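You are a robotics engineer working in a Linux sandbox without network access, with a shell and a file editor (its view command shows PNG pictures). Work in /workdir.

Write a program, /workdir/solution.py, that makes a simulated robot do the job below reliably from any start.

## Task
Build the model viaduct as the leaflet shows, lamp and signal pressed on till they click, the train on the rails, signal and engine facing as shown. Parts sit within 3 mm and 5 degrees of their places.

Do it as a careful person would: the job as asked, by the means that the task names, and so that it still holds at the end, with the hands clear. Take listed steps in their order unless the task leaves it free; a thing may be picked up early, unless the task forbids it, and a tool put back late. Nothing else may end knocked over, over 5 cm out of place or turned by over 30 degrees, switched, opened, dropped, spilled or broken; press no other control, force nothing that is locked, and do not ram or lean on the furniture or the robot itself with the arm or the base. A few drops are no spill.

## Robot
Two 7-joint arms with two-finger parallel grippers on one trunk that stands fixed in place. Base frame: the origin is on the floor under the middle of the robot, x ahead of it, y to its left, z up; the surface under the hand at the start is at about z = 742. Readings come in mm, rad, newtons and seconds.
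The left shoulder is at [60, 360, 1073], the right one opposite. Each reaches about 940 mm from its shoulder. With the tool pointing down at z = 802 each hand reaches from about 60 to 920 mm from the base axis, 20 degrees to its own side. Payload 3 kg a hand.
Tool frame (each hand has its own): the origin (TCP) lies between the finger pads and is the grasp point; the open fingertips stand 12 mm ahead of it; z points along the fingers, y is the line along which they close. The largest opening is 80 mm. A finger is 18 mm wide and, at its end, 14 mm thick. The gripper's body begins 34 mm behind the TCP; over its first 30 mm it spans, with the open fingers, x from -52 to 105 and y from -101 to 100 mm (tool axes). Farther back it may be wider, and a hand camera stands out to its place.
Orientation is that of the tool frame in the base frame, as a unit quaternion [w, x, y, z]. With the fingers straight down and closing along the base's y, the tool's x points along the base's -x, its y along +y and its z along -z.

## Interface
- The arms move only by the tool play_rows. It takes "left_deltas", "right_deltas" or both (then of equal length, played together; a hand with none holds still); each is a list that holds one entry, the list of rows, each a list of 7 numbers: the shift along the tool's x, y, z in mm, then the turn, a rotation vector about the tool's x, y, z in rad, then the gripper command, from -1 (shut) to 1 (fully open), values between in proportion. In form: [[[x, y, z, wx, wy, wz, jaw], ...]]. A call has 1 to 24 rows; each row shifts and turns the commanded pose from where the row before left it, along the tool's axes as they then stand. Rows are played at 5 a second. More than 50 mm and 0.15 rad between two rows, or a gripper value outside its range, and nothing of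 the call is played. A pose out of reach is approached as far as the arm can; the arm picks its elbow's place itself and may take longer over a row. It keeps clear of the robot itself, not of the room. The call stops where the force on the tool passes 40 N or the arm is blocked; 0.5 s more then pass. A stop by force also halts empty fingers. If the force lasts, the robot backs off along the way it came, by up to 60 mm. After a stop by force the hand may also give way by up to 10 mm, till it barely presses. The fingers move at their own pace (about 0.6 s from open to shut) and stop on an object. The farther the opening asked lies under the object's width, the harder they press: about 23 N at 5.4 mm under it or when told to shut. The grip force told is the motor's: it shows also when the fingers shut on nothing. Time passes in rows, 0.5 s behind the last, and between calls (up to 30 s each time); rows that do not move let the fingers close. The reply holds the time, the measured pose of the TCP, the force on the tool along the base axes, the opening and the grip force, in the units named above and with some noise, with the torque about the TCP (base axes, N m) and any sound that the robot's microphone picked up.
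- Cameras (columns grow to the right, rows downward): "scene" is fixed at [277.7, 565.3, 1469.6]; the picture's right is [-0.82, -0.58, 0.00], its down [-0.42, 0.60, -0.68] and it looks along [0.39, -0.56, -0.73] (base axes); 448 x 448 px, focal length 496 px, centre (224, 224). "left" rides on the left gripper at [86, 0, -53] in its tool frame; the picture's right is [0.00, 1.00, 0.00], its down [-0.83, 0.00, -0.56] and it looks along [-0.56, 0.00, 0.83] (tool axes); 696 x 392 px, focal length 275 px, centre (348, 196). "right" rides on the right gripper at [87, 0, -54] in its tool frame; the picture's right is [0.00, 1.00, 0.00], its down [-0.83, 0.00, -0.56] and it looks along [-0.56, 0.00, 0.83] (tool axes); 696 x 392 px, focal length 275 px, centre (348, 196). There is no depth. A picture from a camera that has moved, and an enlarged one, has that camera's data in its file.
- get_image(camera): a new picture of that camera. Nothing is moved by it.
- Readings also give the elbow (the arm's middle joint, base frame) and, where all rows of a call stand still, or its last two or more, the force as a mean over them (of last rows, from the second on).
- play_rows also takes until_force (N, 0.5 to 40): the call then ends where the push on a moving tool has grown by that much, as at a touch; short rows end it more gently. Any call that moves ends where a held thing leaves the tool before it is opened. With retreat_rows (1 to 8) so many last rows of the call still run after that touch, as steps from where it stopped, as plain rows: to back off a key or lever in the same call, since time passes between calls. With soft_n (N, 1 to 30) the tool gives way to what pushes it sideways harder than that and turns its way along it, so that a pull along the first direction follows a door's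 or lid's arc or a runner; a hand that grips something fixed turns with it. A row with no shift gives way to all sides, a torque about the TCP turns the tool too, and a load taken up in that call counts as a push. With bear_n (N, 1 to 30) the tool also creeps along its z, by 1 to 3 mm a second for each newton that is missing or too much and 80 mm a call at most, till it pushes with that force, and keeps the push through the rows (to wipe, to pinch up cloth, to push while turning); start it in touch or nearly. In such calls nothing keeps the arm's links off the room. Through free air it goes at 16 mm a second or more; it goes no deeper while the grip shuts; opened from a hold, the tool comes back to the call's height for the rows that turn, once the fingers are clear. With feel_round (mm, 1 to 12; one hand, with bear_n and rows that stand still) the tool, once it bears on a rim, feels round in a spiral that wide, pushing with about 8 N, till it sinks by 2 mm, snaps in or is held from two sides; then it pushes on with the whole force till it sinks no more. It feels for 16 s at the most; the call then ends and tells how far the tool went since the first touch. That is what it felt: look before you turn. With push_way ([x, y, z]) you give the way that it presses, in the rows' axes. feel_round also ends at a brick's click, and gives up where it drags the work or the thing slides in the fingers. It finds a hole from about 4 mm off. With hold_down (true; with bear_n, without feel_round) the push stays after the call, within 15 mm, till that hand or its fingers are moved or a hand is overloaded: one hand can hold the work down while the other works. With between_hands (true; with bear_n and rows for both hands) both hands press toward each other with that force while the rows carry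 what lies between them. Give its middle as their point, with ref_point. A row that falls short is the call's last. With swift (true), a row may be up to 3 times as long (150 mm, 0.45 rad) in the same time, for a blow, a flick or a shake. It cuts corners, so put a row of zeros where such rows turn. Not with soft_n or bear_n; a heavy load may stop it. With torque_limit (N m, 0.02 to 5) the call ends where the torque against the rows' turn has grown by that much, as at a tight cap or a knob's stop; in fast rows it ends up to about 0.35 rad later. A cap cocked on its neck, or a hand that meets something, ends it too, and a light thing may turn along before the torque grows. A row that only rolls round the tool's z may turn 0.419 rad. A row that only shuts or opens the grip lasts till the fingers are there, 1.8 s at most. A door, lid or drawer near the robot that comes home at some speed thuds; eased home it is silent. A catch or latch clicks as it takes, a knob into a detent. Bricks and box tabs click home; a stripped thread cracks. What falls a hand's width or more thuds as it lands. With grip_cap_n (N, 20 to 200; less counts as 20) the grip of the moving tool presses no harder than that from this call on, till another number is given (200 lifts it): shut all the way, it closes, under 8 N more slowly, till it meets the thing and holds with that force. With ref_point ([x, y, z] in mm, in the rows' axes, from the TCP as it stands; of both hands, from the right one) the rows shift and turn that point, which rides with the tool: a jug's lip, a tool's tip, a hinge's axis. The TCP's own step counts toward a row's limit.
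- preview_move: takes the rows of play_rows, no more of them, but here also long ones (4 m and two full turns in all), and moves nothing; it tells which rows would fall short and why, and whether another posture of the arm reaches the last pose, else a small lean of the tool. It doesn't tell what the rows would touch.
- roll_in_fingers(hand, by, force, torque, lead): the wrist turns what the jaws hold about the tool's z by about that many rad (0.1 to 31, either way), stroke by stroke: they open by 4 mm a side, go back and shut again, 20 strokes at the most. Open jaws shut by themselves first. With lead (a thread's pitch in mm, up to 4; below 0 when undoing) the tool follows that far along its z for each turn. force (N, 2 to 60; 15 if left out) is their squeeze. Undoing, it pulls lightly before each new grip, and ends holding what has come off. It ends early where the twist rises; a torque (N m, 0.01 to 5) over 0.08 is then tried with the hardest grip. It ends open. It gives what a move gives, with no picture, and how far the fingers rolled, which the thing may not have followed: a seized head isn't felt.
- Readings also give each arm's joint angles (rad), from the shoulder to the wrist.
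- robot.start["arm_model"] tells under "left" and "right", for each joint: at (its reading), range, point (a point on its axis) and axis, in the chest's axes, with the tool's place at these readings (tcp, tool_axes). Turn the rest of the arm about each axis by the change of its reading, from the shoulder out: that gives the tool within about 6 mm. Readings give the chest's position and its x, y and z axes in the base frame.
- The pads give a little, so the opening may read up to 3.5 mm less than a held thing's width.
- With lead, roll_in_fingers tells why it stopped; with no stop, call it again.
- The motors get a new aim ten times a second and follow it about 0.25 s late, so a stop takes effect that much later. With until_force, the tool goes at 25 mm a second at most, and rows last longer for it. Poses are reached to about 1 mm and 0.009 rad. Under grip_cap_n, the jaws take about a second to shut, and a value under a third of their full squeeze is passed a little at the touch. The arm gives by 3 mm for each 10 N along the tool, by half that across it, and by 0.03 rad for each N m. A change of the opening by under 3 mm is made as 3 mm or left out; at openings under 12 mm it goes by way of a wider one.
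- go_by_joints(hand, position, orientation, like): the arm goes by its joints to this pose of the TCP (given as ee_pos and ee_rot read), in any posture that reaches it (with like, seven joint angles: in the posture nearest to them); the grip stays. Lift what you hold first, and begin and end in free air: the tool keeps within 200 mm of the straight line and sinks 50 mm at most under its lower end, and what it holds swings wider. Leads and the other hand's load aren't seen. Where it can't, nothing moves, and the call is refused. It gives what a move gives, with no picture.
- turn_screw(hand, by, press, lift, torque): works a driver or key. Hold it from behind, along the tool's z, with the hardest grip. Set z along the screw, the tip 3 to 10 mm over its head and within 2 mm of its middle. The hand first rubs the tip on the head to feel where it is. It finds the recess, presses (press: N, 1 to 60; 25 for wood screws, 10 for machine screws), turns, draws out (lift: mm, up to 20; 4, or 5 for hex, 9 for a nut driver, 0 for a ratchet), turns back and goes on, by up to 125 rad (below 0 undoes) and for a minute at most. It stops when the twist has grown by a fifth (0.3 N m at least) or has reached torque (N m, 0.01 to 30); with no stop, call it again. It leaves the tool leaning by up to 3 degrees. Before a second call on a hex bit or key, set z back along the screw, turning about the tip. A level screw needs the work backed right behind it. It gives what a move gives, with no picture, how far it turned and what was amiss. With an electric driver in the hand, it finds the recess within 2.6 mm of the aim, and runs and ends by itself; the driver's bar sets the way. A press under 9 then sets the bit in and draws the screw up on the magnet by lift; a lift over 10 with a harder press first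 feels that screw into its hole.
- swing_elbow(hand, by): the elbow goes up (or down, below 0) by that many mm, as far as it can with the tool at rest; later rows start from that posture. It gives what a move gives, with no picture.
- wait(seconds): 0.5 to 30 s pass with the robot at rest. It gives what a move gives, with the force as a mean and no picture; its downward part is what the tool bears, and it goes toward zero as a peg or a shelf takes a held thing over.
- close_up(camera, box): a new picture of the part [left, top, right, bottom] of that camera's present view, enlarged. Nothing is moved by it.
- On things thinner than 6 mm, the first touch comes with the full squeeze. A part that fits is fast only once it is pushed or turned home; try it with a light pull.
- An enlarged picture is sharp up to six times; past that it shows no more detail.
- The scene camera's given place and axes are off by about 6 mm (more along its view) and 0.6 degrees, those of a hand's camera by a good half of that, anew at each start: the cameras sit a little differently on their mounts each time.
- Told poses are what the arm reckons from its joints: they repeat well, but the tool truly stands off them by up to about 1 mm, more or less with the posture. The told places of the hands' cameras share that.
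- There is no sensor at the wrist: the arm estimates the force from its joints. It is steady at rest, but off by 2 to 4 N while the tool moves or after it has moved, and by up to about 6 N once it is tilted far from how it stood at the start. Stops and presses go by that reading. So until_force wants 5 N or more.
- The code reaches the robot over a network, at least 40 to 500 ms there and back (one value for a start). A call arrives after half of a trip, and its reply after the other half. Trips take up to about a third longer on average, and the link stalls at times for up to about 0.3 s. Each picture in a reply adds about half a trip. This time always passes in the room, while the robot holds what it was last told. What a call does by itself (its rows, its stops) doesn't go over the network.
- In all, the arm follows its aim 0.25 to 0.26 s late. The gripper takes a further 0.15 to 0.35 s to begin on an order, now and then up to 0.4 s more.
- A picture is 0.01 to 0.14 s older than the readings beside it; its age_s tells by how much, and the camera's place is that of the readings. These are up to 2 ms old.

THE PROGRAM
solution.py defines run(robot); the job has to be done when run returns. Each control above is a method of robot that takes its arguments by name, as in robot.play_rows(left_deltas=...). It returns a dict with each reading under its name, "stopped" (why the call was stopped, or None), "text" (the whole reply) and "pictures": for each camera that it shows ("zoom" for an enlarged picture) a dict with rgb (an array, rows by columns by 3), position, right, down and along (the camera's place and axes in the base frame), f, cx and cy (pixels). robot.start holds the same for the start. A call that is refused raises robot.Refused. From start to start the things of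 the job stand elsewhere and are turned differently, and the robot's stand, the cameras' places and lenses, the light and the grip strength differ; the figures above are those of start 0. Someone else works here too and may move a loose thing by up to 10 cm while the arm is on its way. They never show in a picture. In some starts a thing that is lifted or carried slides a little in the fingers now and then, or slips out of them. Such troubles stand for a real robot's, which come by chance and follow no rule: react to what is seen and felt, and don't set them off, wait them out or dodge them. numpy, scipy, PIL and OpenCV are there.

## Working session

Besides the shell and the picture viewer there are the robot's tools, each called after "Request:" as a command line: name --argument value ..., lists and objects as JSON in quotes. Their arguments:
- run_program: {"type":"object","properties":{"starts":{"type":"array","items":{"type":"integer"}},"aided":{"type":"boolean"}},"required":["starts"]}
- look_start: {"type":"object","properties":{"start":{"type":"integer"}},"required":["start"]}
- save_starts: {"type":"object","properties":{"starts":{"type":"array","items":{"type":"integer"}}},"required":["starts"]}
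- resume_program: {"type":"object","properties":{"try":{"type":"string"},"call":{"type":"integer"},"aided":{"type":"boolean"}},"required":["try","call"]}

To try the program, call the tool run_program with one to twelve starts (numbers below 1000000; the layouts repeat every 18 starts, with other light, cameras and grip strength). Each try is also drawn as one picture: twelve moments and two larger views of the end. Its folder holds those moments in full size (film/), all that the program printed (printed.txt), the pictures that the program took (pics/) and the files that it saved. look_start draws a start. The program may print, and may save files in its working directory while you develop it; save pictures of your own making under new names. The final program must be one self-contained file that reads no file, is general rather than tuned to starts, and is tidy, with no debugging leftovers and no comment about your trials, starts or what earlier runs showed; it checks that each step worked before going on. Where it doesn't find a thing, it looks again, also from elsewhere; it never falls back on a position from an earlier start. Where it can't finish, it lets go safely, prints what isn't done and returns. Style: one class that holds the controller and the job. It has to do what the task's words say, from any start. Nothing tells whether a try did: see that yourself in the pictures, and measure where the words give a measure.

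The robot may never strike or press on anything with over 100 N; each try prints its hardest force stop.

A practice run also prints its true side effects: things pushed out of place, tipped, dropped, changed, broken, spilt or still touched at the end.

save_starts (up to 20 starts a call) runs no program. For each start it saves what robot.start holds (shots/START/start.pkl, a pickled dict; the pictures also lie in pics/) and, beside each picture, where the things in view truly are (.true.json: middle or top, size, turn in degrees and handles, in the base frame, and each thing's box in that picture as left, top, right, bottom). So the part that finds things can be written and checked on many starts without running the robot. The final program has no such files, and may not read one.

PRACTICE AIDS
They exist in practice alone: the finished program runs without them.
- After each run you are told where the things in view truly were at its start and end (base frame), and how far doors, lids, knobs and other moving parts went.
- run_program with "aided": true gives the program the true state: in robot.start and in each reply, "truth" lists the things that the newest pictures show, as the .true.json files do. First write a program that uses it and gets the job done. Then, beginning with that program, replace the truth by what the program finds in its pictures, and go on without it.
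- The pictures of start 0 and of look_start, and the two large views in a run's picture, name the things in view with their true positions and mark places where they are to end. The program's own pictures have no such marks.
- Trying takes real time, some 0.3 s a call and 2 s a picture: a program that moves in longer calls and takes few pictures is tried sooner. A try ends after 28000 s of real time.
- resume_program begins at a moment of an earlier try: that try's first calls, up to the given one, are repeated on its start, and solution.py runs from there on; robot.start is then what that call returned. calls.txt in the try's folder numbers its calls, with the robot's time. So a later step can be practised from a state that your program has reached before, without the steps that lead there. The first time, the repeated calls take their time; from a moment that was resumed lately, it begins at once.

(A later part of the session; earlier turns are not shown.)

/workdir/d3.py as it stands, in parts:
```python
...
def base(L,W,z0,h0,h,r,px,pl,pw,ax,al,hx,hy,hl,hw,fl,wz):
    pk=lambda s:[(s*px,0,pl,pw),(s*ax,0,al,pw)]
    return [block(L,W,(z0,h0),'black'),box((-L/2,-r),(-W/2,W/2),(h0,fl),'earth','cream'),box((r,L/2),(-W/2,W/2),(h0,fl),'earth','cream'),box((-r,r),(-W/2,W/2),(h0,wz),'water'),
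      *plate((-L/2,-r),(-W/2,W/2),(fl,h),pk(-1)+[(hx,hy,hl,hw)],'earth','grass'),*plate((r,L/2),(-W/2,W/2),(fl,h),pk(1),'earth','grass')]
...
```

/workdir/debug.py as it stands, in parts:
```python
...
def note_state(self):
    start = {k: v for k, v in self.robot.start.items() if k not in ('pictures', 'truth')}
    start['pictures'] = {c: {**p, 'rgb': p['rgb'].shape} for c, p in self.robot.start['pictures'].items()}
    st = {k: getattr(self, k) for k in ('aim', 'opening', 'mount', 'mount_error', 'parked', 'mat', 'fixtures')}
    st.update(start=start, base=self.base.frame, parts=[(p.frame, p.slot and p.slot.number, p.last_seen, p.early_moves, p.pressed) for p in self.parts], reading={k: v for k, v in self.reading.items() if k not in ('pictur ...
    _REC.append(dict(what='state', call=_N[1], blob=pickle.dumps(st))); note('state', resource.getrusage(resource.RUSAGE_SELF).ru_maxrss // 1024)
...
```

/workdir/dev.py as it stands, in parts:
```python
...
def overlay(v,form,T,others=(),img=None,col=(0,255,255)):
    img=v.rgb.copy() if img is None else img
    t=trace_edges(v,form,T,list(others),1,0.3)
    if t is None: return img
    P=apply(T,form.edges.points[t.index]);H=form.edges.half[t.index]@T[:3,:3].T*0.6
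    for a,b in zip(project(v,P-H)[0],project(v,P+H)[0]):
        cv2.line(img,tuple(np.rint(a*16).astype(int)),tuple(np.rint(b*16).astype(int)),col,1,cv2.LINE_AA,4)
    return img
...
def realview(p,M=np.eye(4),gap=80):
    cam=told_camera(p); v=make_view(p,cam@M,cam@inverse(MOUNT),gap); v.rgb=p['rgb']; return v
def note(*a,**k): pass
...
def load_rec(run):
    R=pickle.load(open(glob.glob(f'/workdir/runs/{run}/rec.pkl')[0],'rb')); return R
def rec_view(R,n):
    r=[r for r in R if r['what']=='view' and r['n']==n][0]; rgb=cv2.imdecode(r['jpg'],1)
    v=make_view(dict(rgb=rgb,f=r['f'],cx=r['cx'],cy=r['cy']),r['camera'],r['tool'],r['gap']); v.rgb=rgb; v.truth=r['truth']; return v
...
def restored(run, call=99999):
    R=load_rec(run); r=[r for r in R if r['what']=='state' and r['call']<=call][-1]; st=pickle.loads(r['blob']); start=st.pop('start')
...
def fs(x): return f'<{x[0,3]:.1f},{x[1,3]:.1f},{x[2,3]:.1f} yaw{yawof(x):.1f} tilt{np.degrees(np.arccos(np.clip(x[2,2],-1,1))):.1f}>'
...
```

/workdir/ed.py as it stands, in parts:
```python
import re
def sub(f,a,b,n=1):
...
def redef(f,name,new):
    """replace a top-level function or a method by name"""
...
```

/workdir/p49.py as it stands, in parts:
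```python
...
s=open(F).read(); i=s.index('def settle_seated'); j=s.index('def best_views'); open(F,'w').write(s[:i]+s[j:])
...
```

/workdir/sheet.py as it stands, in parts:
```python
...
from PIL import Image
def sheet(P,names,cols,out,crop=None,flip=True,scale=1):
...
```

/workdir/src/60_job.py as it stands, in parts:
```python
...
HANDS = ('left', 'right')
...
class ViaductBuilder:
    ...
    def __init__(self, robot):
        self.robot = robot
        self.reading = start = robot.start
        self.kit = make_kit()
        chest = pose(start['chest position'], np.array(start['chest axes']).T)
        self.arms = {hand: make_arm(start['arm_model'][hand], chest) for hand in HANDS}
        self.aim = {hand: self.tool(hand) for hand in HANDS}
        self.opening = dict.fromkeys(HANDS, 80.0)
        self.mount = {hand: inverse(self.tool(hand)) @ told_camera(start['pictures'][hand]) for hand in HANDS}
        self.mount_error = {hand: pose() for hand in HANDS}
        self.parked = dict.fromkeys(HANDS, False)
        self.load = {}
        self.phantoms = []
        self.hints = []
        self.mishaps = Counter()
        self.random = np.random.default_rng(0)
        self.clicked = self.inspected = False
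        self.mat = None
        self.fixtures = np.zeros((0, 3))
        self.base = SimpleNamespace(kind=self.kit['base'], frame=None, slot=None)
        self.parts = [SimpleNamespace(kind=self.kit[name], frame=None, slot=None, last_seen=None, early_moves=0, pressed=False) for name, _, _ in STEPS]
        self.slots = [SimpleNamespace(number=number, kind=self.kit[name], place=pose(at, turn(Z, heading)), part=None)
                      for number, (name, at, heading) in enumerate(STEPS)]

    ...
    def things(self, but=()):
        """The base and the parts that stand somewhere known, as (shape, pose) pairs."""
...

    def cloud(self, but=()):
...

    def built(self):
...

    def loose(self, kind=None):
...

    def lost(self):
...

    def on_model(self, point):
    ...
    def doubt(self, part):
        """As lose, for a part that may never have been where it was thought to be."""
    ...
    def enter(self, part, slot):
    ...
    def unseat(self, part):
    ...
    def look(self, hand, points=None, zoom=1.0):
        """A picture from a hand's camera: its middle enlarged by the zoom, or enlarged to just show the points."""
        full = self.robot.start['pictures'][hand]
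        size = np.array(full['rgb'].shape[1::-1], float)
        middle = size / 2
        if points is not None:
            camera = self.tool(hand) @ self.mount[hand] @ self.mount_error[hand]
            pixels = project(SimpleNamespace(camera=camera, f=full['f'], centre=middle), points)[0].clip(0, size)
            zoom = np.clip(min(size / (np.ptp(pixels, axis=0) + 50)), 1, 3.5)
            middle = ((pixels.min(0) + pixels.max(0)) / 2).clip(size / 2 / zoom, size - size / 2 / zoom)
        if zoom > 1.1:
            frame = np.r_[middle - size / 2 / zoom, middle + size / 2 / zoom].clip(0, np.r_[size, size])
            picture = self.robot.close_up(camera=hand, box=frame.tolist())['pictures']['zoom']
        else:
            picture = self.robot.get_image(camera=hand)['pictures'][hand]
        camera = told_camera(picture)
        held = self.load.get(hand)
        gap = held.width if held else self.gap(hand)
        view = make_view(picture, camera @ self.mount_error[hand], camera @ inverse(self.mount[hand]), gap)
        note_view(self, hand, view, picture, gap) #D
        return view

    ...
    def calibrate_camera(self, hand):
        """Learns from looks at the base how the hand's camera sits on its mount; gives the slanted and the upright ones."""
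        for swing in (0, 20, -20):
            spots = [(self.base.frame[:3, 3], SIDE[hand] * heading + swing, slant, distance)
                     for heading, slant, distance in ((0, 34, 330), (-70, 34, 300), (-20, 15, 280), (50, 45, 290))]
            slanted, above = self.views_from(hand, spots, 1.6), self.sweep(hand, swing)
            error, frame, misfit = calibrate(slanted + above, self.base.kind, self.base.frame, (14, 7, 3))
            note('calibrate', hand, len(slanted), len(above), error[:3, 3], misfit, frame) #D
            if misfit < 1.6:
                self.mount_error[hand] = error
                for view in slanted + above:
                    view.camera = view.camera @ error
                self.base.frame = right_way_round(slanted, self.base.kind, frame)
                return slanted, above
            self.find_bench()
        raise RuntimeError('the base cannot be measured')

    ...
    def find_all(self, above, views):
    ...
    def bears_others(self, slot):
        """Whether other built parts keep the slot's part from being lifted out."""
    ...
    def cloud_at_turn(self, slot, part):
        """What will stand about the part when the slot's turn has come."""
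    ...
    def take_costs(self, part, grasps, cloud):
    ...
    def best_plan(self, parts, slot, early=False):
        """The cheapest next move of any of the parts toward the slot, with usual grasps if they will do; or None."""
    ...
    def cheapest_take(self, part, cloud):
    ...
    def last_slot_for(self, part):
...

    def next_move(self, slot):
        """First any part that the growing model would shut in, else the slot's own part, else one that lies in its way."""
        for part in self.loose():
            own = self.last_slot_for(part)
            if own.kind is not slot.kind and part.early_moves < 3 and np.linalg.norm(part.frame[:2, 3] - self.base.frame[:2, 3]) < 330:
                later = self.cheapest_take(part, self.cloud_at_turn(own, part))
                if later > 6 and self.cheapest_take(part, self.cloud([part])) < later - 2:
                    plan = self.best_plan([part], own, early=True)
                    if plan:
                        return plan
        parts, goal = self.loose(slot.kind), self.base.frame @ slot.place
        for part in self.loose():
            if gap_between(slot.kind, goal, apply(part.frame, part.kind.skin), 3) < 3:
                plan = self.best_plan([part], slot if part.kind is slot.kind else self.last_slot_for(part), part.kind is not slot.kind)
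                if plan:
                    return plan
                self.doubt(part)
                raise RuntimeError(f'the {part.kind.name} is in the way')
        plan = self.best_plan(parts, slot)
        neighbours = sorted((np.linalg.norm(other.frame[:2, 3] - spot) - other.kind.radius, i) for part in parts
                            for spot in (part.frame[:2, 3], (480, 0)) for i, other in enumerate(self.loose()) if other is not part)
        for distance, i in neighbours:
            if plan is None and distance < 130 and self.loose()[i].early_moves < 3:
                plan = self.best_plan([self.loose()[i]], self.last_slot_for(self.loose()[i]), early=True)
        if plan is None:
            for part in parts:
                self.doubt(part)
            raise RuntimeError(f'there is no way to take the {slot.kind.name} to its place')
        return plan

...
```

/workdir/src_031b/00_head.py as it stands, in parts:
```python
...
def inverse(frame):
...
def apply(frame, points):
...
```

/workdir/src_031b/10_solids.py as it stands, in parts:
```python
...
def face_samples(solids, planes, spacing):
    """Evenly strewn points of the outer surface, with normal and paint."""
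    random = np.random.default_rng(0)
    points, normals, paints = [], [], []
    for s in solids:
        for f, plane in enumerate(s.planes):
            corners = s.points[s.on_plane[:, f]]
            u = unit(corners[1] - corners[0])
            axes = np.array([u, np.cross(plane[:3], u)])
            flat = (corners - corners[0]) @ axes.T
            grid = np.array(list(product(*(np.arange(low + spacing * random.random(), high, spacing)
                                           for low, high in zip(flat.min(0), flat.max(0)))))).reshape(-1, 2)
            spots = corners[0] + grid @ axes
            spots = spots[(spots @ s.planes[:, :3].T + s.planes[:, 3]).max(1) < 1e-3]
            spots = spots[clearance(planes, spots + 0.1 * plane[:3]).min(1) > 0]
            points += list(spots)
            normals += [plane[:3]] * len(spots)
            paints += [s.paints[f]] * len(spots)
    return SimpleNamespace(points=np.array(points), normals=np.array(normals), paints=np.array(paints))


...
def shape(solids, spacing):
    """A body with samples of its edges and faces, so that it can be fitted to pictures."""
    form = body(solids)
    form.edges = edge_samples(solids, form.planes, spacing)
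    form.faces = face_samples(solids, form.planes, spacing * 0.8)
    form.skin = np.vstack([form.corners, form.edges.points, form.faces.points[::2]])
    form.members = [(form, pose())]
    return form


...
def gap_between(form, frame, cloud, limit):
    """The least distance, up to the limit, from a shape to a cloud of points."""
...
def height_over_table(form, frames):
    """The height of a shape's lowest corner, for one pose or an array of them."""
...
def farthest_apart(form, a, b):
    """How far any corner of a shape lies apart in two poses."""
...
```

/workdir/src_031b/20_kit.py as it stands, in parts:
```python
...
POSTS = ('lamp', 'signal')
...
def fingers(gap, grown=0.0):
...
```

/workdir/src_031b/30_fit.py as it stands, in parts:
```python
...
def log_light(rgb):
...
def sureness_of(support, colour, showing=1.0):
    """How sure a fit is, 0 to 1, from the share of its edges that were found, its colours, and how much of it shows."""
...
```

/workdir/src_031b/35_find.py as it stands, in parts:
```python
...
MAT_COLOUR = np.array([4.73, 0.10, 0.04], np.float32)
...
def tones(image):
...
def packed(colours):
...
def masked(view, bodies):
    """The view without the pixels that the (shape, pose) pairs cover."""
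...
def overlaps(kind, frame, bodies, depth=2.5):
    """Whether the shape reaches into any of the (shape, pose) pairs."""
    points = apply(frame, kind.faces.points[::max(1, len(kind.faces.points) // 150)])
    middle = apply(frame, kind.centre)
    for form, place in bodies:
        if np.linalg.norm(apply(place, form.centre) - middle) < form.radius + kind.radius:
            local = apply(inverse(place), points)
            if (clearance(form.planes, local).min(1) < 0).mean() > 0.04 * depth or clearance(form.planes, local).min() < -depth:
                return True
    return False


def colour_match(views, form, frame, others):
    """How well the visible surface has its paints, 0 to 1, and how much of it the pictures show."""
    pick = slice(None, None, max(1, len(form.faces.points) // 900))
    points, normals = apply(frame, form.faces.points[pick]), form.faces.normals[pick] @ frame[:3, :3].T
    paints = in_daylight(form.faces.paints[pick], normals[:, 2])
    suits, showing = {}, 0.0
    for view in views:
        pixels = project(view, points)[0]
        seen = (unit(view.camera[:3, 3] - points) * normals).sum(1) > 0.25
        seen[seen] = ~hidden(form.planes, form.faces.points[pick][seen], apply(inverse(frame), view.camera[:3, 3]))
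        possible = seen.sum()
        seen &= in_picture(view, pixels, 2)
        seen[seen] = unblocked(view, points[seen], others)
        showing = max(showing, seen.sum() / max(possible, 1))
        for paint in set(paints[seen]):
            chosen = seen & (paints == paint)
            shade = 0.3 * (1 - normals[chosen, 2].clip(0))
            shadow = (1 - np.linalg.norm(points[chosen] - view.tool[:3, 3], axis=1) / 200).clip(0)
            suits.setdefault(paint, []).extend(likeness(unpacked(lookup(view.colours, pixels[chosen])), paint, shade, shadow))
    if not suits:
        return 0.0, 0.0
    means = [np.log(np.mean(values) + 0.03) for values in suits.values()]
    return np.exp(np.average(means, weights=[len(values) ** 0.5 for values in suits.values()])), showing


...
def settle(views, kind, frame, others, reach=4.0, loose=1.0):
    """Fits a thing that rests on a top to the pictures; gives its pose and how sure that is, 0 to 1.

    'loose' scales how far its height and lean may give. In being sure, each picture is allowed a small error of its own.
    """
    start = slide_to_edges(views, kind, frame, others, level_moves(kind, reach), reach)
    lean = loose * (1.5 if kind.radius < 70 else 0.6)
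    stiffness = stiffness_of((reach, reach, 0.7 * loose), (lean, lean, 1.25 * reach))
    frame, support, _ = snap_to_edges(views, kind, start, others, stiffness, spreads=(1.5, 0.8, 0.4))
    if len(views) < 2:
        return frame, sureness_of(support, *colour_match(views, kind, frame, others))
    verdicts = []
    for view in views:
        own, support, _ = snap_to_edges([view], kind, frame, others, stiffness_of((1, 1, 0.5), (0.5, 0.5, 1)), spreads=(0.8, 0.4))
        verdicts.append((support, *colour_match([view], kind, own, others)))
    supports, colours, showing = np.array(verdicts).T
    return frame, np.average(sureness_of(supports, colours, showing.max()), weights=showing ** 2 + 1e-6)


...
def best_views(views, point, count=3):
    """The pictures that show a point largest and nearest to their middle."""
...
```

View /workdir/v/fit.png

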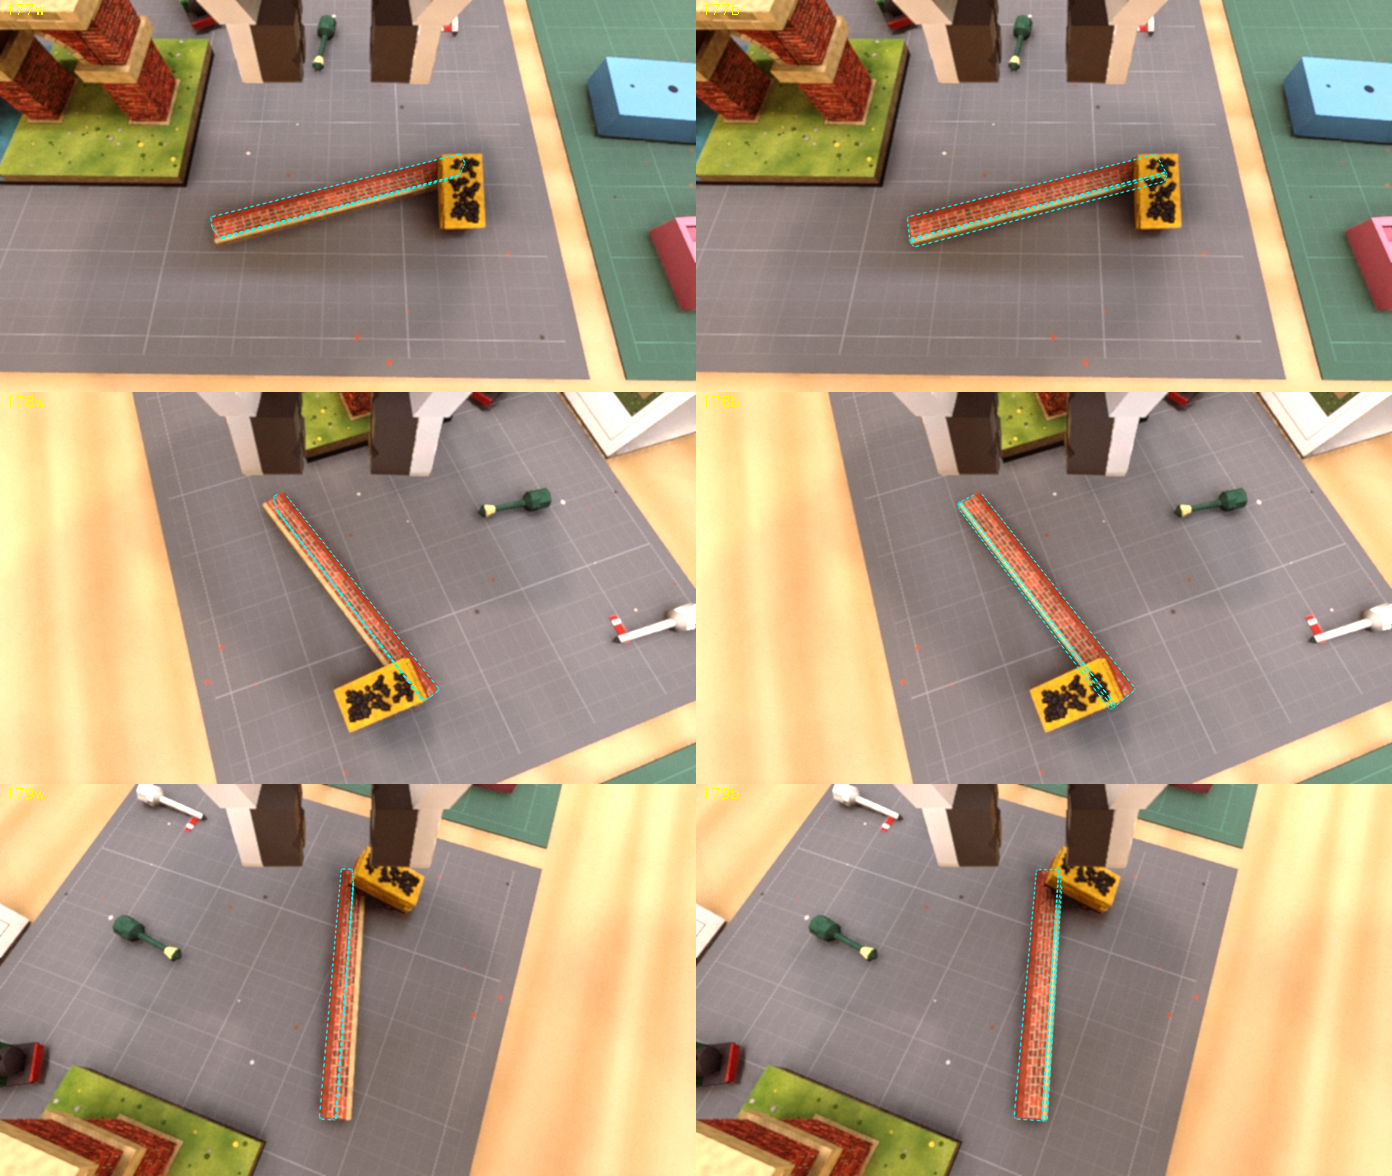

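```bash
cd /workdir; export OMP_NUM_THREADS=1 OPENBLAS_NUM_THREADS=1; cat > d55.py <<'EOF'
from dev import *
seen=set(); rows=[]
for f in sorted(glob.glob('runs/*/rec.pkl'),reverse=True):
    run=f.split('/')[1]; s=int(run.split('start')[1])
    if s in seen: continue
    R=pickle.load(open(f,'rb')); V=[r for r in R if r['what']=='view'][:21]
    if len(V)<21 or V[0]['call']>8: continue
    seen.add(s); out=[]
    for hand in HANDS:
        m=[];b=[]
        for r in V:
            if r['hand']!=hand or -r['camera'][2,2]<.965: continue
            im=cv2.imdecode(r['jpg'],1); c=tones(cv2.GaussianBlur(log_light(im),(0,0),1.))-MAT_COLOUR; sp=c[::4,::4].reshape(-1,3); g=sp[(np.abs(sp)<(.4,.08,.07)).all(1)]
            m.append([*np.median(g,0),len(g)/len(sp)]); b.append((im>250).mean((0,1)))
        out.append((np.mean(m,0),np.min(m,0)[3],np.mean(b,0)))
    rows.append((run,out))
for run,out in sorted(rows,key=lambda r:-r[1][1][0][0]): print(run[:3],run.split('start')[1].ljust(3),' | '.join(f'{m[0]:5.2f} {m[1]:5.2f} {m[2]:5.2f} g{lo:.2f} b{b[0]:.2f} {b[1]:.2f}' for m,lo,b in out))
EOF
python d55.py
```

```text
032 54   0.06 -0.01 -0.00 g0.21 b0.06 0.00 |  0.26 -0.00 -0.01 g0.14 b0.30 0.12
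018 15   0.00 -0.02  0.00 g0.17 b0.01 0.00 |  0.17  0.01  0.01 g0.23 b0.20 0.02
032 51   0.02 -0.02  0.00 g0.17 b0.00 0.00 |  0.14 -0.03 -0.01 g0.25 b0.07 0.01
015 2    0.11  0.01  0.02 g0.21 b0.08 0.00 |  0.12 -0.00  0.01 g0.24 b0.10 0.01
017 13   0.03  0.01  0.02 g0.19 b0.06 0.00 |  0.11 -0.02 -0.00 g0.23 b0.05 0.01
019 23  -0.03  0.01 -0.01 g0.20 b0.00 0.00 |  0.11  0.02 -0.02 g0.25 b0.08 0.00
031 45  -0.01 -0.00  0.01 g0.18 b0.01 0.00 |  0.10  0.02  0.02 g0.23 b0.11 0.00
021 43   0.01 -0.01  0.01 g0.19 b0.00 0.00 |  0.09  0.02  0.02 g0.21 b0.07 0.00
029 44  -0.06  0.01  0.01 g0.20 b0.00 0.00 |  0.09  0.02  0.02 g0.24 b0.07 0.00
031 41   0.12  0.01  0.00 g0.20 b0.12 0.01 |  0.08 -0.01 -0.01 g0.26 b0.01 0.00
017 0   -0.03  0.02  0.01 g0.20 b0.01 0.00 |  0.08 -0.01 -0.02 g0.25 b0.04 0.00
015 4   -0.03 -0.00  0.01 g0.19 b0.00 0.00 |  0.07 -0.03 -0.00 g0.23 b0.02 0.00
015 3   -0.06  0.01  0.02 g0.19 b0.00 0.00 |  0.07 -0.01  0.00 g0.23 b0.04 0.00
031 40   0.13 -0.01  0.02 g0.19 b0.11 0.01 |  0.07  0.08  0.03 g0.04 b0.03 0.00
019 28   0.00 -0.00 -0.00 g0.20 b0.00 0.00 |  0.07 -0.02 -0.02 g0.26 b0.02 0.00
018 12   0.00 -0.04 -0.02 g0.18 b0.00 0.00 |  0.07 -0.01  0.00 g0.25 b0.02 0.00
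019 27  -0.03 -0.00  0.02 g0.18 b0.00 0.00 |  0.06  0.03  0.03 g0.22 b0.07 0.00
021 39  -0.03 -0.01  0.01 g0.19 b0.00 0.00 |  0.06 -0.03 -0.01 g0.24 b0.02 0.00
032 55   0.04 -0.02  0.03 g0.20 b0.01 0.00 |  0.06 -0.03 -0.04 g0.22 b0.01 0.00
030 30  -0.00  0.01  0.01 g0.16 b0.01 0.00 |  0.05 -0.01  0.00 g0.24 b0.01 0.00
031 48  -0.01 -0.06  0.00 g0.08 b0.06 0.01 |  0.05 -0.02  0.01 g0.23 b0.01 0.00
021 42   0.05 -0.04 -0.00 g0.23 b0.01 0.00 |  0.05 -0.05 -0.03 g0.26 b0.01 0.00
019 34  -0.03 -0.00 -0.02 g0.18 b0.00 0.00 |  0.05 -0.01 -0.02 g0.25 b0.01 0.00
018 11   0.04 -0.05 -0.00 g0.19 b0.01 0.00 |  0.05 -0.01  0.00 g0.25 b0.01 0.00
018 16   0.04 -0.00  0.01 g0.18 b0.03 0.00 |  0.04 -0.01  0.01 g0.23 b0.03 0.00
021 49   0.05 -0.02 -0.02 g0.20 b0.04 0.00 |  0.04 -0.00 -0.00 g0.23 b0.01 0.00
019 33  -0.03 -0.03  0.00 g0.17 b0.00 0.00 |  0.03 -0.03 -0.02 g0.26 b0.00 0.00
017 10  -0.05  0.01  0.01 g0.11 b0.01 0.00 |  0.03 -0.01 -0.01 g0.25 b0.02 0.00
030 47  -0.00  0.01  0.01 g0.19 b0.00 0.00 |  0.03  0.00  0.00 g0.26 b0.00 0.00
029 53   0.10  0.01  0.02 g0.22 b0.07 0.00 |  0.02 -0.01 -0.02 g0.24 b0.02 0.00
029 50  -0.04 -0.01  0.01 g0.17 b0.01 0.00 |  0.01 -0.00  0.00 g0.22 b0.01 0.00
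015 5   -0.01  0.06  0.04 g0.16 b0.01 0.00 |  0.01 -0.01  0.00 g0.26 b0.00 0.00
032 46  -0.03  0.01 -0.00 g0.15 b0.00 0.00 |  0.01 -0.03 -0.01 g0.25 b0.00 0.00
018 17  -0.10 -0.01  0.00 g0.22 b0.00 0.00 |  0.01  0.02 -0.00 g0.23 b0.00 0.00
017 8   -0.04 -0.01 -0.00 g0.21 b0.00 0.00 |  0.01 -0.02 -0.02 g0.25 b0.00 0.00
032 52  -0.04 -0.02  0.03 g0.16 b0.00 0.00 | -0.03 -0.04 -0.01 g0.25 b0.00 0.00
017 1    0.01 -0.04 -0.02 g0.22 b0.00 0.00 | -0.04  0.01  0.00 g0.21 b0.00 0.00
032 37  -0.07 -0.02 -0.01 g0.22 b0.00 0.00 | -0.06 -0.01 -0.02 g0.24 b0.00 0.00
021 38  -0.03  0.00  0.02 g0.19 b0.00 0.00 | -0.06  0.01  0.01 g0.24 b0.00 0.00
017 7   -0.02  0.01  0.02 g0.19 b0.01 0.00 | -0.17 -0.01  0.02 g0.22 b0.00 0.00
```

```bash
cd /workdir; export OMP_NUM_THREADS=1 OPENBLAS_NUM_THREADS=1; cat > e75.py <<'EOF'
from ed import *
sub(S,"""    return SimpleNamespace(points=np.array(points), normals=np.array(normals), paints=np.array(paints))
""","""    order = random.permutation(len(points))
    return SimpleNamespace(points=np.array(points)[order], normals=np.array(normals)[order], paints=np.array(paints)[order])
""")
sub(S,'"""Evenly strewn points of the outer surface, with normal and paint."""','"""Evenly strewn points of the outer surface, shuffled, with normal and paint."""')
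sub(S,"""    form.skin = np.vstack([form.corners, form.edges.points, form.faces.points[::2]])
""","""    form.skin = np.vstack([form.corners, form.edges.points, face_samples(solids, form.planes, spacing * 1.1).points])
""")
sub(F,"kind.faces.points[::max(1, len(kind.faces.points) // 150)]","kind.faces.points[:250]")
sub(F,"    pick = slice(None, None, max(1, len(form.faces.points) // 900))\n","    pick = slice(1200)\n")
redef(F,'make_view','''def balanced(image, grey):
    """A picture's colours against the grey mat's, which is sought near the given one; and the mat's colour.

    In burnt-out spots a channel reads too low: they get at least the warm tint that all the pale paints have.
    """
    colours = tones(cv2.GaussianBlur(log_light(image), (0, 0), 1.0))
    sparse, centre = colours[::4, ::4].reshape(-1, 3), grey
    for share in (0.02, 0.05, 0.1):
        near = sparse[(np.abs(sparse - (grey[0], *centre[1:])) < (0.4, 0.08, 0.07)).all(1)]
        centre = np.median(near, axis=0) if len(near) > share * len(sparse) else grey
    colours -= centre
    burnt = cv2.GaussianBlur((image > 250).astype(np.float32), (0, 0), 1.0)
    colours[..., 1] += burnt[..., 0] * (0.09 - colours[..., 1]).clip(0)
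    colours[..., 2] += burnt[..., 1] * 0.1
    return colours, centre


def make_view(picture, camera, tool, gap, grey=MAT_COLOUR):
    """A hand's picture made ready for use: with its colours balanced and the fingers masked."""
    image = np.ascontiguousarray(picture['rgb'], np.uint8)
    colours, grey = balanced(image, grey)
    view = SimpleNamespace(image=image, colours=packed(colours), grey=grey, camera=camera, tool=tool, f=picture['f'],
                           centre=np.array([picture['cx'], picture['cy']]) - 0.5,
                           blockers=[(fingers(round(gap), 1.0), tool)], mask=np.full(image.shape[:2], 255, np.uint8))
    return masked(view, view.blockers)
''')
sub(J,"        self.parked = dict.fromkeys(HANDS, False)\n","        self.grey = dict.fromkeys(HANDS, MAT_COLOUR)\n        self.parked = dict.fromkeys(HANDS, False)\n")
sub(J,"camera @ inverse(self.mount[hand]), gap)","camera @ inverse(self.mount[hand]), gap, self.grey[hand])")
sub(J,"                self.mount_error[hand] = error\n","                self.mount_error[hand] = error\n                self.grey[hand] = np.median([view.grey for view in above or slanted], axis=0)\n")
sub(F,"""    if len(views) < 2:
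        return frame, sureness_of(support, *colour_match(views, kind, frame, others))
""","""    possible = np.exp(-(min(0, height_over_table(kind, frame) + 3.5) / 4) ** 2)
    if len(views) < 2:
        return frame, possible * sureness_of(support, *colour_match(views, kind, frame, others))
""")
sub(F,"return frame, np.average(sureness_of(","return frame, possible * np.average(sureness_of(")
sub(F,"""    'loose' scales how far its height and lean may give. In being sure, each picture is allowed a small error of its own.
""","""    'loose' scales how far its height and lean may give, though it can't be sunk in the table.
    In being sure, each picture is allowed a small error of its own.
""")
redef(J,'next_move','''    def move_aside(self, part):
        return self.best_plan([part], self.last_slot_for(part), early=True) if part.early_moves < 3 else None

    def dig_out(self, part):
        """A move that lifts out one of the built parts between which a loose one lies out of reach; or None."""
        if np.isfinite(self.take_costs(part, part.kind.pinches(), self.cloud([part])).min()):
            return None
        free = [slot.part for slot in self.built() if slot.kind.name not in POSTS and not self.bears_others(slot)]
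        for group in (*combinations(free, 1), *combinations(free, 2)):
            if np.isfinite(self.cheapest_take(part, self.cloud([part, *group]))):
                slot = group[0].slot
                self.unseat(group[0])
                plan = self.move_aside(group[0])
                if plan:
                    return plan
                self.enter(group[0], slot)
        return None

    def rescue(self, part, slot):
        """A move for a part that has fallen on the model or that the growing model would shut in; else None."""
        if self.on_model(apply(part.frame, part.kind.centre)):
            return (self.best_plan([part], slot) if part.kind is slot.kind else self.move_aside(part)) or self.dig_out(part)
        if part.kind is not slot.kind and np.linalg.norm(part.frame[:2, 3] - self.base.frame[:2, 3]) < 330:
            later = self.cheapest_take(part, self.cloud_at_turn(self.last_slot_for(part), part))
            if later > 6 and self.cheapest_take(part, self.cloud([part])) < later - 2:
                return self.move_aside(part)
        return None

    def next_move(self, slot):
        """First any part that is or would be caught in the model, else the slot's own part, else one that hems that in."""
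        for part in self.loose():
            if plan := self.rescue(part, slot):
                return plan
        for part in self.loose():
            if gap_between(slot.kind, self.base.frame @ slot.place, apply(part.frame, part.kind.skin), 3) < 3:
                if plan := self.best_plan([part], slot) if part.kind is slot.kind else self.move_aside(part):
                    return plan
                self.doubt(part)
                raise RuntimeError(f'the {part.kind.name} is in the way')
        parts = self.loose(slot.kind)
        if plan := self.best_plan(parts, slot):
            return plan
        neighbours = [(np.linalg.norm(other.frame[:2, 3] - spot) - other.kind.radius, other) for part in parts
                      for spot in (part.frame[:2, 3], (480, 0)) for other in self.loose() if other is not part]
        for distance, other in sorted(neighbours, key=lambda item: item[0]):
            if distance < 130 and (plan := self.move_aside(other)):
                return plan
        for part in parts:
            self.doubt(part)
        raise RuntimeError(f'there is no way to take the {slot.kind.name} to its place')
''')
EOF
python e75.py; sed -i "s/('aim', 'opening', 'mount',/('aim', 'opening', 'grey', 'mount',/" debug.py; python d53.py | cut -c1-330
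cat > d56.py <<'EOF'
from dev import *
B=restored('032_start51',178); print(B.call)
for i in range(8):
    slot=next(s for s in B.slots if not s.part); t=time.time(); p=B.next_move(slot); print(slot.kind.name,'->',p.part.kind.name,p.hand,round(p.cost,1),fs(p.part.frame),fs(p.end),p.twin is not None,round(time.time()-t))
    p.part.early_moves+=p.early
    if p.twin is None: p.part.frame=p.end
    else: B.enter(p.part,slot)
EOF
python d56.py
```

```text
12
parapet <587.7,-253.2,742.6 yaw-73.5 tilt1.3> 0.75
   sup 0.9 [0.85 1.  ] {'stone': (array([0.56, 0.09, 0.25], dtype=float32), array([255., 255., 206.])), 'brick': (array([-0.54,  0.43,  0.21], dtype=float32), array([113. ,  43. ,  33.5]))}
   sup 0.9 [0.83 1.  ] {'stone': (array([0.43, 0.09, 0.29], dtype=float32), array([255. , 241.5, 171. ])), 'brick': (array([-0.69,  0.51,  0.26], dtype=float32), array([95., 43., 26.]))}
   sup 0.92 [0.79 1.  ] {'stone': (array([0.47, 0.09, 0.29], dtype=float32), array([255. , 240.5, 169. ])), 'brick': (array([-0.55,  0.45,  0.26], dtype=float32), array([101.,  49.,  29.]))}
  likely [(0.599, '<587.0,-253.0,742.0 yaw105.7 tilt0.0>'), (0.597, '<749.0,-281.0,742.0 yaw176.1 tilt0.0>'), (0.315, '<555.0,-17.0,742.0 yaw84.1 tilt0.0>'), (0.309, '<553.0,-37.0,742.0 yaw84.1 tilt0.0>'), (0.307, '<551.0,-55.0,742.0 yaw84.1 tilt0.0>'), (0.306, '<505.0,23.0,742.0 yaw84.1 tilt0.0>')]
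parapet <750.2,-282.1,742.3 yaw-3.2 tilt0.1> 0.86
   sup 0.97 [1.01 1.  ] {'stone': (array([0.43, 0.09, 0.31], dtype=float32), array([255. , 223. , 153.5]))}
   sup 0.85 [0.82 1.  ] {'stone': (array([0.56, 0.09, 0.29], dtype=float32), array([255., 251., 181.])), 'brick': (array([-0.66,  0.52,  0.26], dtype=float32), array([93., 39., 21.]))}
   sup 0.99 [0.99 1.  ] {'stone': (array([0.5 , 0.09, 0.34], dtype=float32), array([255., 251., 176.]))}
  likely [(0.599, '<587.0,-253.0,742.0 yaw105.7 tilt0.0>'), (0.597, '<749.0,-281.0,742.0 yaw176.1 tilt0.0>'), (0.315, '<555.0,-17.0,742.0 yaw84.1 tilt0.0>'), (0.309, '<553.0,-37.0,742.0 yaw84.1 tilt0.0>'), (0.307, '<551.0,-55.0,742.0 yaw84.1 tilt0.0>'), (0.306, '<505.0,23.0,742.0 yaw84.1 tilt0.0>')]
signal <779.5,-349.7,750.9 yaw-93.7 tilt95.9> 0.62
   sup 0.85 [0.81 1.  ] {'white': (array([0.44, 0.04, 0.05], dtype=float32), array([238., 218., 206.])), 'scarlet': (array([-0.12,  0.5 ,  0.08], dtype=float32), array([180.,  82.,  73.]))}
   sup 0.82 [0.82 1.  ] {'white': (array([0.56, 0.06, 0.08], dtype=float32), array([255., 253., 247.])), 'scarlet': (array([0.05, 0.45, 0.05], dtype=float32), array([231., 103.,  96.]))}
   sup 0.84 [0.64 0.52] {'black': (array([-0.14,  0.  , -0.03], dtype=float32), array([95. , 82. , 79.5])), 'white': (array([0.45, 0.05, 0.05], dtype=float32), array([231. , 208.5, 193. ])), 'scarlet': (array([0.11, 0.5 , 0.01], dtype=float32), array([216., 100.,  94.]))}
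  likely [(0.324, '<780.8,-349.9,750.4 yaw-6.0 tilt96.7>'), (0.18, '<806.1,-112.8,750.4 yaw-96.0 tilt96.7>'), (0.161, '<805.9,-67.2,750.4 yaw84.0 tilt96.7>'), (0.16, '<808.8,-53.6,750.4 yaw78.0 tilt96.7>'), (0.139, '<805.9,-169.2,750.4 yaw84.0 tilt96.7>'), (0.138, '<499.2,-230.4,750.4 yaw-102.0 tilt96.7>')]
  likely [(0.127, '<780.8,-348.5,749.5 yaw89.3 tilt90.6>'), (0.075, '<807.4,-171.1,749.5 yaw173.3 tilt90.6>'), (0.071, '<506.0,-216.6,749.5 yaw155.3 tilt90.6>'), (0.069, '<514.0,-194.6,749.5 yaw155.3 tilt90.6>'), (0.068, '<480.0,-294.6,749.5 yaw155.3 tilt90.6>'), (0.067, '<513.2,-179.8,749.5 yaw161.3 tilt90.6>')]
  likely [(0.182, '<780.6,-347.2,750.4 yaw90.0 tilt96.7>'), (0.105, '<807.8,-112.8,750.4 yaw-6.0 tilt96.7>'), (0.104, '<806.2,-67.2,750.4 yaw174.0 tilt96.7>'), (0.097, '<806.9,-162.7,750.4 yaw-12.0 tilt96.7>'), (0.097, '<806.2,-173.2,750.4 yaw174.0 tilt96.7>'), (0.087, '<806.2,-147.2,750.4 yaw174.0 tilt96.7>')]
  likely [(0.23, '<780.6,-346.7,750.3 yaw-90.0 tilt96.1>'), (0.11, '<806.2,-178.8,750.3 yaw-174.0 tilt96.1>'), (0.11, '<806.9,-129.2,750.3 yaw12.0 tilt96.1>'), (0.109, '<806.2,-80.8,750.3 yaw-174.0 tilt96.1>'), (0.109, '<810.8,-37.4,750.3 yaw0.0 tilt96.1>'), (0.107, '<806.9,-143.2,750.3 yaw12.0 tilt96.1>')]
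[232. 185. 129.]
178
hut -> abutment right 9.2 <692.3,42.8,752.0 yaw89.9 tilt0.1> <405.0,180.0,740.0 yaw0.0 tilt0.0> False 15
abutment -> hut left 33.0 <668.0,0.7,771.3 yaw80.3 tilt85.2> <404.0,-345.5,750.0 yaw180.0 tilt87.8> False 41
abutment -> abutment right 0.1 <405.0,180.0,740.0 yaw0.0 tilt0.0> <692.3,42.8,752.0 yaw89.9 tilt0.1> True 2
hut -> hut right 14.4 <404.0,-345.5,750.0 yaw180.0 tilt87.8> <648.2,5.9,752.1 yaw89.9 tilt0.1> True 37
arch -> arch right 0.1 <566.6,137.1,742.3 yaw82.1 tilt0.3> <692.2,5.9,806.1 yaw89.9 tilt0.1> True 2
arch -> arch left 0.6 <685.8,233.3,742.1 yaw81.1 tilt0.5> <691.8,-134.1,806.3 yaw-90.1 tilt0.1> True 2
arch -> arch left 10.5 <709.1,120.1,742.3 yaw176.0 tilt0.4> <429.0,60.0,740.0 yaw90.0 tilt0.0> False 6
arch -> arch right 0.6 <429.0,60.0,740.0 yaw90.0 tilt0.0> <692.0,-64.1,806.2 yaw89.9 tilt0.1> True 1
```

```bash
cd /workdir; export OMP_NUM_THREADS=1 OPENBLAS_NUM_THREADS=1; python - <<'EOF'
from ed import *
sub(J,"        if self.on_model(apply(part.frame, part.kind.centre)):\n            return (self.best_plan","        if part.pressed:\n            return None\n        if self.on_model(apply(part.frame, part.kind.centre)):\n            return (self.best_plan")
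EOF
cat > t_surv4.py <<'EOF'
from dev import *
import dev
# replays surveys with changed exposure; compares with the true places at the start where known
gain=np.array(eval(os.environ.get('GAIN','[1,1,1]')),float); blur=float(os.environ.get('BLUR',0)); noise=float(os.environ.get('NOISE',0))
for run in sys.argv[1:]:
    R=load_rec(run); c=[r for r in R if r['what']=='state'][0]['call']; B=restored(run,c); vs=[]
    V=[r for r in R if r['what']=='view' and r['call']<=c][1:21]
    for r in V:
        rgb=cv2.imdecode(r['jpg'],1).astype(np.float32)
        if blur: rgb=cv2.GaussianBlur(rgb,(0,0),blur)
        rgb=(rgb*gain+noise*np.random.randn(*rgb.shape)).clip(0,255).astype(np.uint8)
        vs.append(make_view(dict(rgb=rgb,f=r['f'],cx=r['cx'],cy=r['cy']),r['camera'],r['tool'],r['gap']))
    above=[v for v in vs if -v.camera[2,2]>.965 and v.camera[2,3]>1100]
    old=[(p.kind,p.frame) for p in B.parts if p.frame is not None]
    for p in B.parts: p.frame=p.last_seen=None
    log=[]; dev.note=lambda *a: log.append(a[1:]) if a[0]=='found' else 0
    B.find_all(above,vs); out=[]
    dist=lambda k,T: min([min(farthest_apart(k,T,o@tw) for tw in k.symmetry) for m,o in old if m is k] or [-1])
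    for n,su,T in log:
        d=dist(B.kit[n],T)
        if su<.45 or not 0<=d<6: out.append(f'{n[:4]}{su:.2f}'+('' if 0<=d<6 else f'!{d:.0f}{fs(T)}'))
    hs=[]
    for p in B.lost():
        h=[(s,dist(k,f)) for s,k,f in sorted(B.hints,key=lambda h:-h[0]) if k is p.kind][:2]; hs.append(p.kind.name[:4]+':'+','.join(f'{s:.2f}@{d:.0f}' for s,d in h))
    print(run[:3],run.split('start')[1],f'{np.mean([l[1] for l in log]):.2f}','LOST' if hs else '',*hs,'|',' '.join(out),flush=True)
EOF
A="032_start54 018_start15 032_start51 015_start2 017_start13 019_start23 031_start45 021_start43 029_start44 031_start41 017_start0 015_start4 015_start3 031_start40 019_start28 018_start12 019_start27"
B="021_start39 032_start55 030_start30 031_start48 021_start42 019_start34 018_start11 018_start16 021_start49 019_start33 017_start10 030_start47 029_start53 029_start50 015_start5 032_start46 018_start17 017_start8 032_start52 017_start7"
echo $A > runsA.txt; echo $B > runsB.txt
python t_surv4.py $A > o1.txt 2>&1 & python t_surv4.py $B > o2.txt 2>&1; wait; cat o1.txt o2.txt
```

```text
032 54 0.65  | para0.73!232<587.5,-253.2,743.6 yaw106.7 tilt2.3> sign0.62!-1<779.5,-349.7,750.9 yaw-93.7 tilt95.9> wago0.41
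018 15 0.72  | sign0.69!-1<700.1,-230.3,749.6 yaw112.5 tilt95.5>
032 51 0.67  | 
015 2 0.71  | 
017 13 0.75  | 
019 23 0.79  | 
031 45 0.74  | 
021 43 0.76  | 
029 44 0.78  | 
031 41 0.79  | 
017 0 0.75  | 
015 4 0.75  | lamp0.43
015 3 0.76  | 
031 40 0.77  | 
019 28 0.71  | abut0.44
018 12 0.73 LOST abut:0.67@115,0.62@0 | 
019 27 0.72  | 
021 39 0.78  | 
032 55 0.76  | 
030 30 0.75  | 
031 48 0.67 LOST abut:0.56@281,0.56@281 | 
021 42 0.76  | 
019 34 0.72  | 
018 11 0.67  | sign0.53!-1<654.3,-100.2,750.0 yaw59.6 tilt95.9> abut0.49!150<801.4,285.6,742.2 yaw-145.5 tilt0.4>
018 16 0.71  | hut0.43
021 49 0.77  | 
019 33 0.67  | 
017 10 0.73  | 
030 47 0.77  | 
029 53 0.78  | 
029 50 0.69  | wago0.44
015 5 0.77  | 
032 46 0.74  | 
018 17 0.73  | 
017 8 0.71  | wago0.44
032 52 0.70  | 
017 7 0.72  | wago0.48!-1<741.2,-145.6,741.9 yaw2.6 tilt1.0> sign0.43
```

```bash
cd /workdir; export OMP_NUM_THREADS=1 OPENBLAS_NUM_THREADS=1; cat > d57.py <<'EOF'
from dev import *
import dev
ims={}
for run in sys.argv[1:]:
    R=load_rec(run); c=[r for r in R if r['what']=='state'][0]['call']; B=restored(run,c)
    vs=[rec_view(R,r['n']) for r in R if r['what']=='view' and r['call']<=c][1:21]
    above=[v for v in vs if -v.camera[2,2]>.965 and v.camera[2,3]>1100]
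    print(run,B.mat,[fs(p.frame) for p in B.parts[:4] if p.frame is not None])
    for p in B.parts: p.frame=p.last_seen=None
    dev.note=lambda *a: print('  ',a[1],round(a[2],2),fs(a[3])) if a[0]=='found' and a[1] in('abutment','pier') else 0
    B.find_all(above,vs)
    for s,k,f in [h for h in sorted(B.hints,key=lambda h:-h[0]) if h[1].name=='abutment' and not overlaps(h[1],h[2],B.things())][:3]:
        print('   hint',round(s,2),fs(f)); v=best_views(vs,apply(f,k.centre))[0]; ims[f'{run[-2:]} {s:.2f}']=overlay(v,k,f)
sheet(ims,list(ims)[:6],2,'v/fit.png')
EOF
python d57.py 018_start12 031_start48
```

```text
018_start12 [ 567. -395.  897.  365.] ['<690.0,187.0,742.1 yaw136.0 tilt0.7>', '<561.6,306.1,755.3 yaw64.9 tilt90.5>', '<749.3,322.5,742.6 yaw-125.8 tilt0.1>', '<787.1,253.6,742.4 yaw-101.2 tilt0.4>']
   pier 0.77 <749.3,322.5,742.6 yaw54.2 tilt0.2>
   pier 0.73 <787.1,253.7,742.4 yaw78.8 tilt0.5>
   abutment 0.73 <690.0,187.0,742.1 yaw136.0 tilt0.7>
   hint 0.67 <453.0,297.9,756.0 yaw-23.4 tilt89.6>
   hint 0.62 <561.7,306.0,755.7 yaw58.6 tilt90.5>
   hint 0.62 <453.0,297.4,756.9 yaw149.1 tilt89.2>
031_start48 [ 569. -395.  899.  365.] ['<690.6,185.8,742.8 yaw135.6 tilt0.5>', '<787.6,253.0,742.9 yaw78.7 tilt0.3>', '<750.2,321.9,743.2 yaw54.0 tilt0.2>']
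   pier 0.58 <787.7,252.9,743.3 yaw78.9 tilt0.5>
   pier 0.56 <750.3,322.1,743.2 yaw54.4 tilt0.5>
   abutment 0.46 <690.7,186.3,742.8 yaw136.1 tilt0.9>
   hint 0.56 <454.1,297.1,755.9 yaw-42.4 tilt89.6>
   hint 0.56 <454.1,297.1,755.9 yaw-45.3 tilt89.6>
   hint 0.54 <562.6,305.2,755.7 yaw-23.1 tilt90.3>
```

View /workdir/v/fit.png

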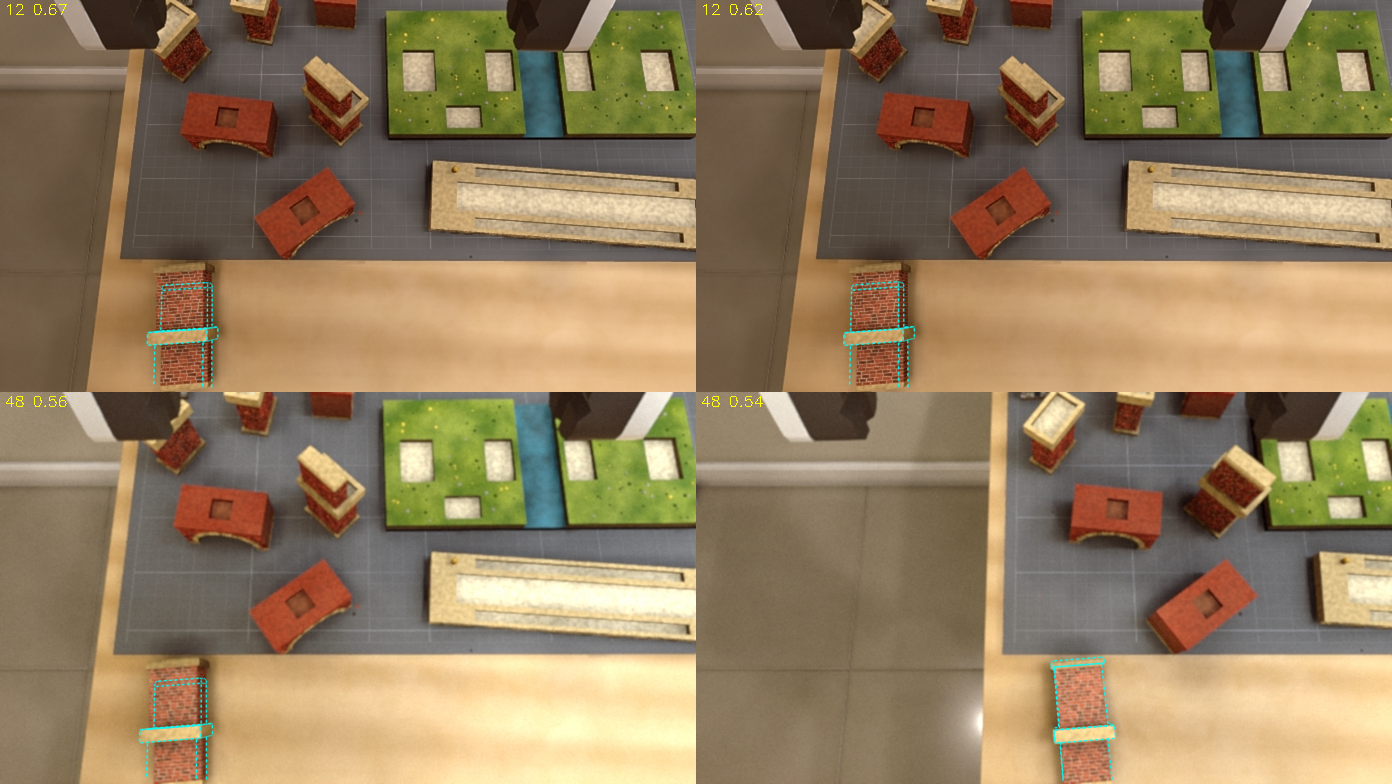

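```bash
cd /workdir; export OMP_NUM_THREADS=1 OPENBLAS_NUM_THREADS=1; S="032_start51 015_start2 017_start13 031_start45 021_start43 029_start44 031_start41 015_start4 015_start3 031_start40 019_start28 019_start27 018_start11 029_start50 017_start8 032_start52 017_start7 032_start46"
GAIN='[1.25,1.3,1.32]' BLUR=0.6 python t_surv4.py $S > o1.txt 2>&1 & GAIN='[0.78,0.72,0.68]' NOISE=3 python t_surv4.py $S > o2.txt 2>&1; wait; cut -c1-200 o1.txt; echo; cut -c1-200 o2.txt
```

```text
032 51 0.60  | abut0.45
015 2 0.63  | engi0.42
017 13 0.68  | 
031 45 0.67  | wago0.45
021 43 0.69  | wago0.41
029 44 0.73  | 
031 41 0.74  | 
015 4 0.70  | lamp0.40
015 3 0.69  | 
031 40 0.72  | 
019 28 0.67 LOST abut:0.40@1,0.40@1 | 
019 27 0.66  | 
018 11 0.60  | sign0.50!-1<654.2,-100.2,750.0 yaw59.6 tilt95.9> abut0.44!149<801.0,286.3,742.3 yaw-145.6 tilt0.4>
029 50 0.63 LOST engi:0.39@0,0.39@0 | arch0.44 wago0.42
017 8 0.69 LOST wago:0.34@1,0.34@1 | 
032 52 0.65  | 
017 7 0.66  | wago0.42!-1<741.2,-146.0,741.8 yaw2.3 tilt1.6> sign0.41
032 46 0.70  | 

032 51 0.65  | 
015 2 0.70  | 
017 13 0.74  | 
031 45 0.73  | 
021 43 0.74  | 
029 44 0.77  | 
031 41 0.79  | 
015 4 0.75  | lamp0.43
015 3 0.74  | 
031 40 0.67 LOST trac:0.48@529,0.44@500 | pier0.45
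019 28 0.70  | 
019 27 0.71  | 
018 11 0.66  | abut0.55!149<801.2,286.1,742.2 yaw-146.1 tilt0.2> sign0.49!-1<654.3,-100.3,750.0 yaw59.6 tilt95.9>
029 50 0.68  | 
017 8 0.70  | 
032 52 0.69  | 
017 7 0.69  | wago0.45!-1<741.0,-145.1,742.2 yaw2.9 tilt0.7> sign0.42!21<841.4,-12.7,750.9 yaw-100.8 tilt96.2>
032 46 0.73  | 
```

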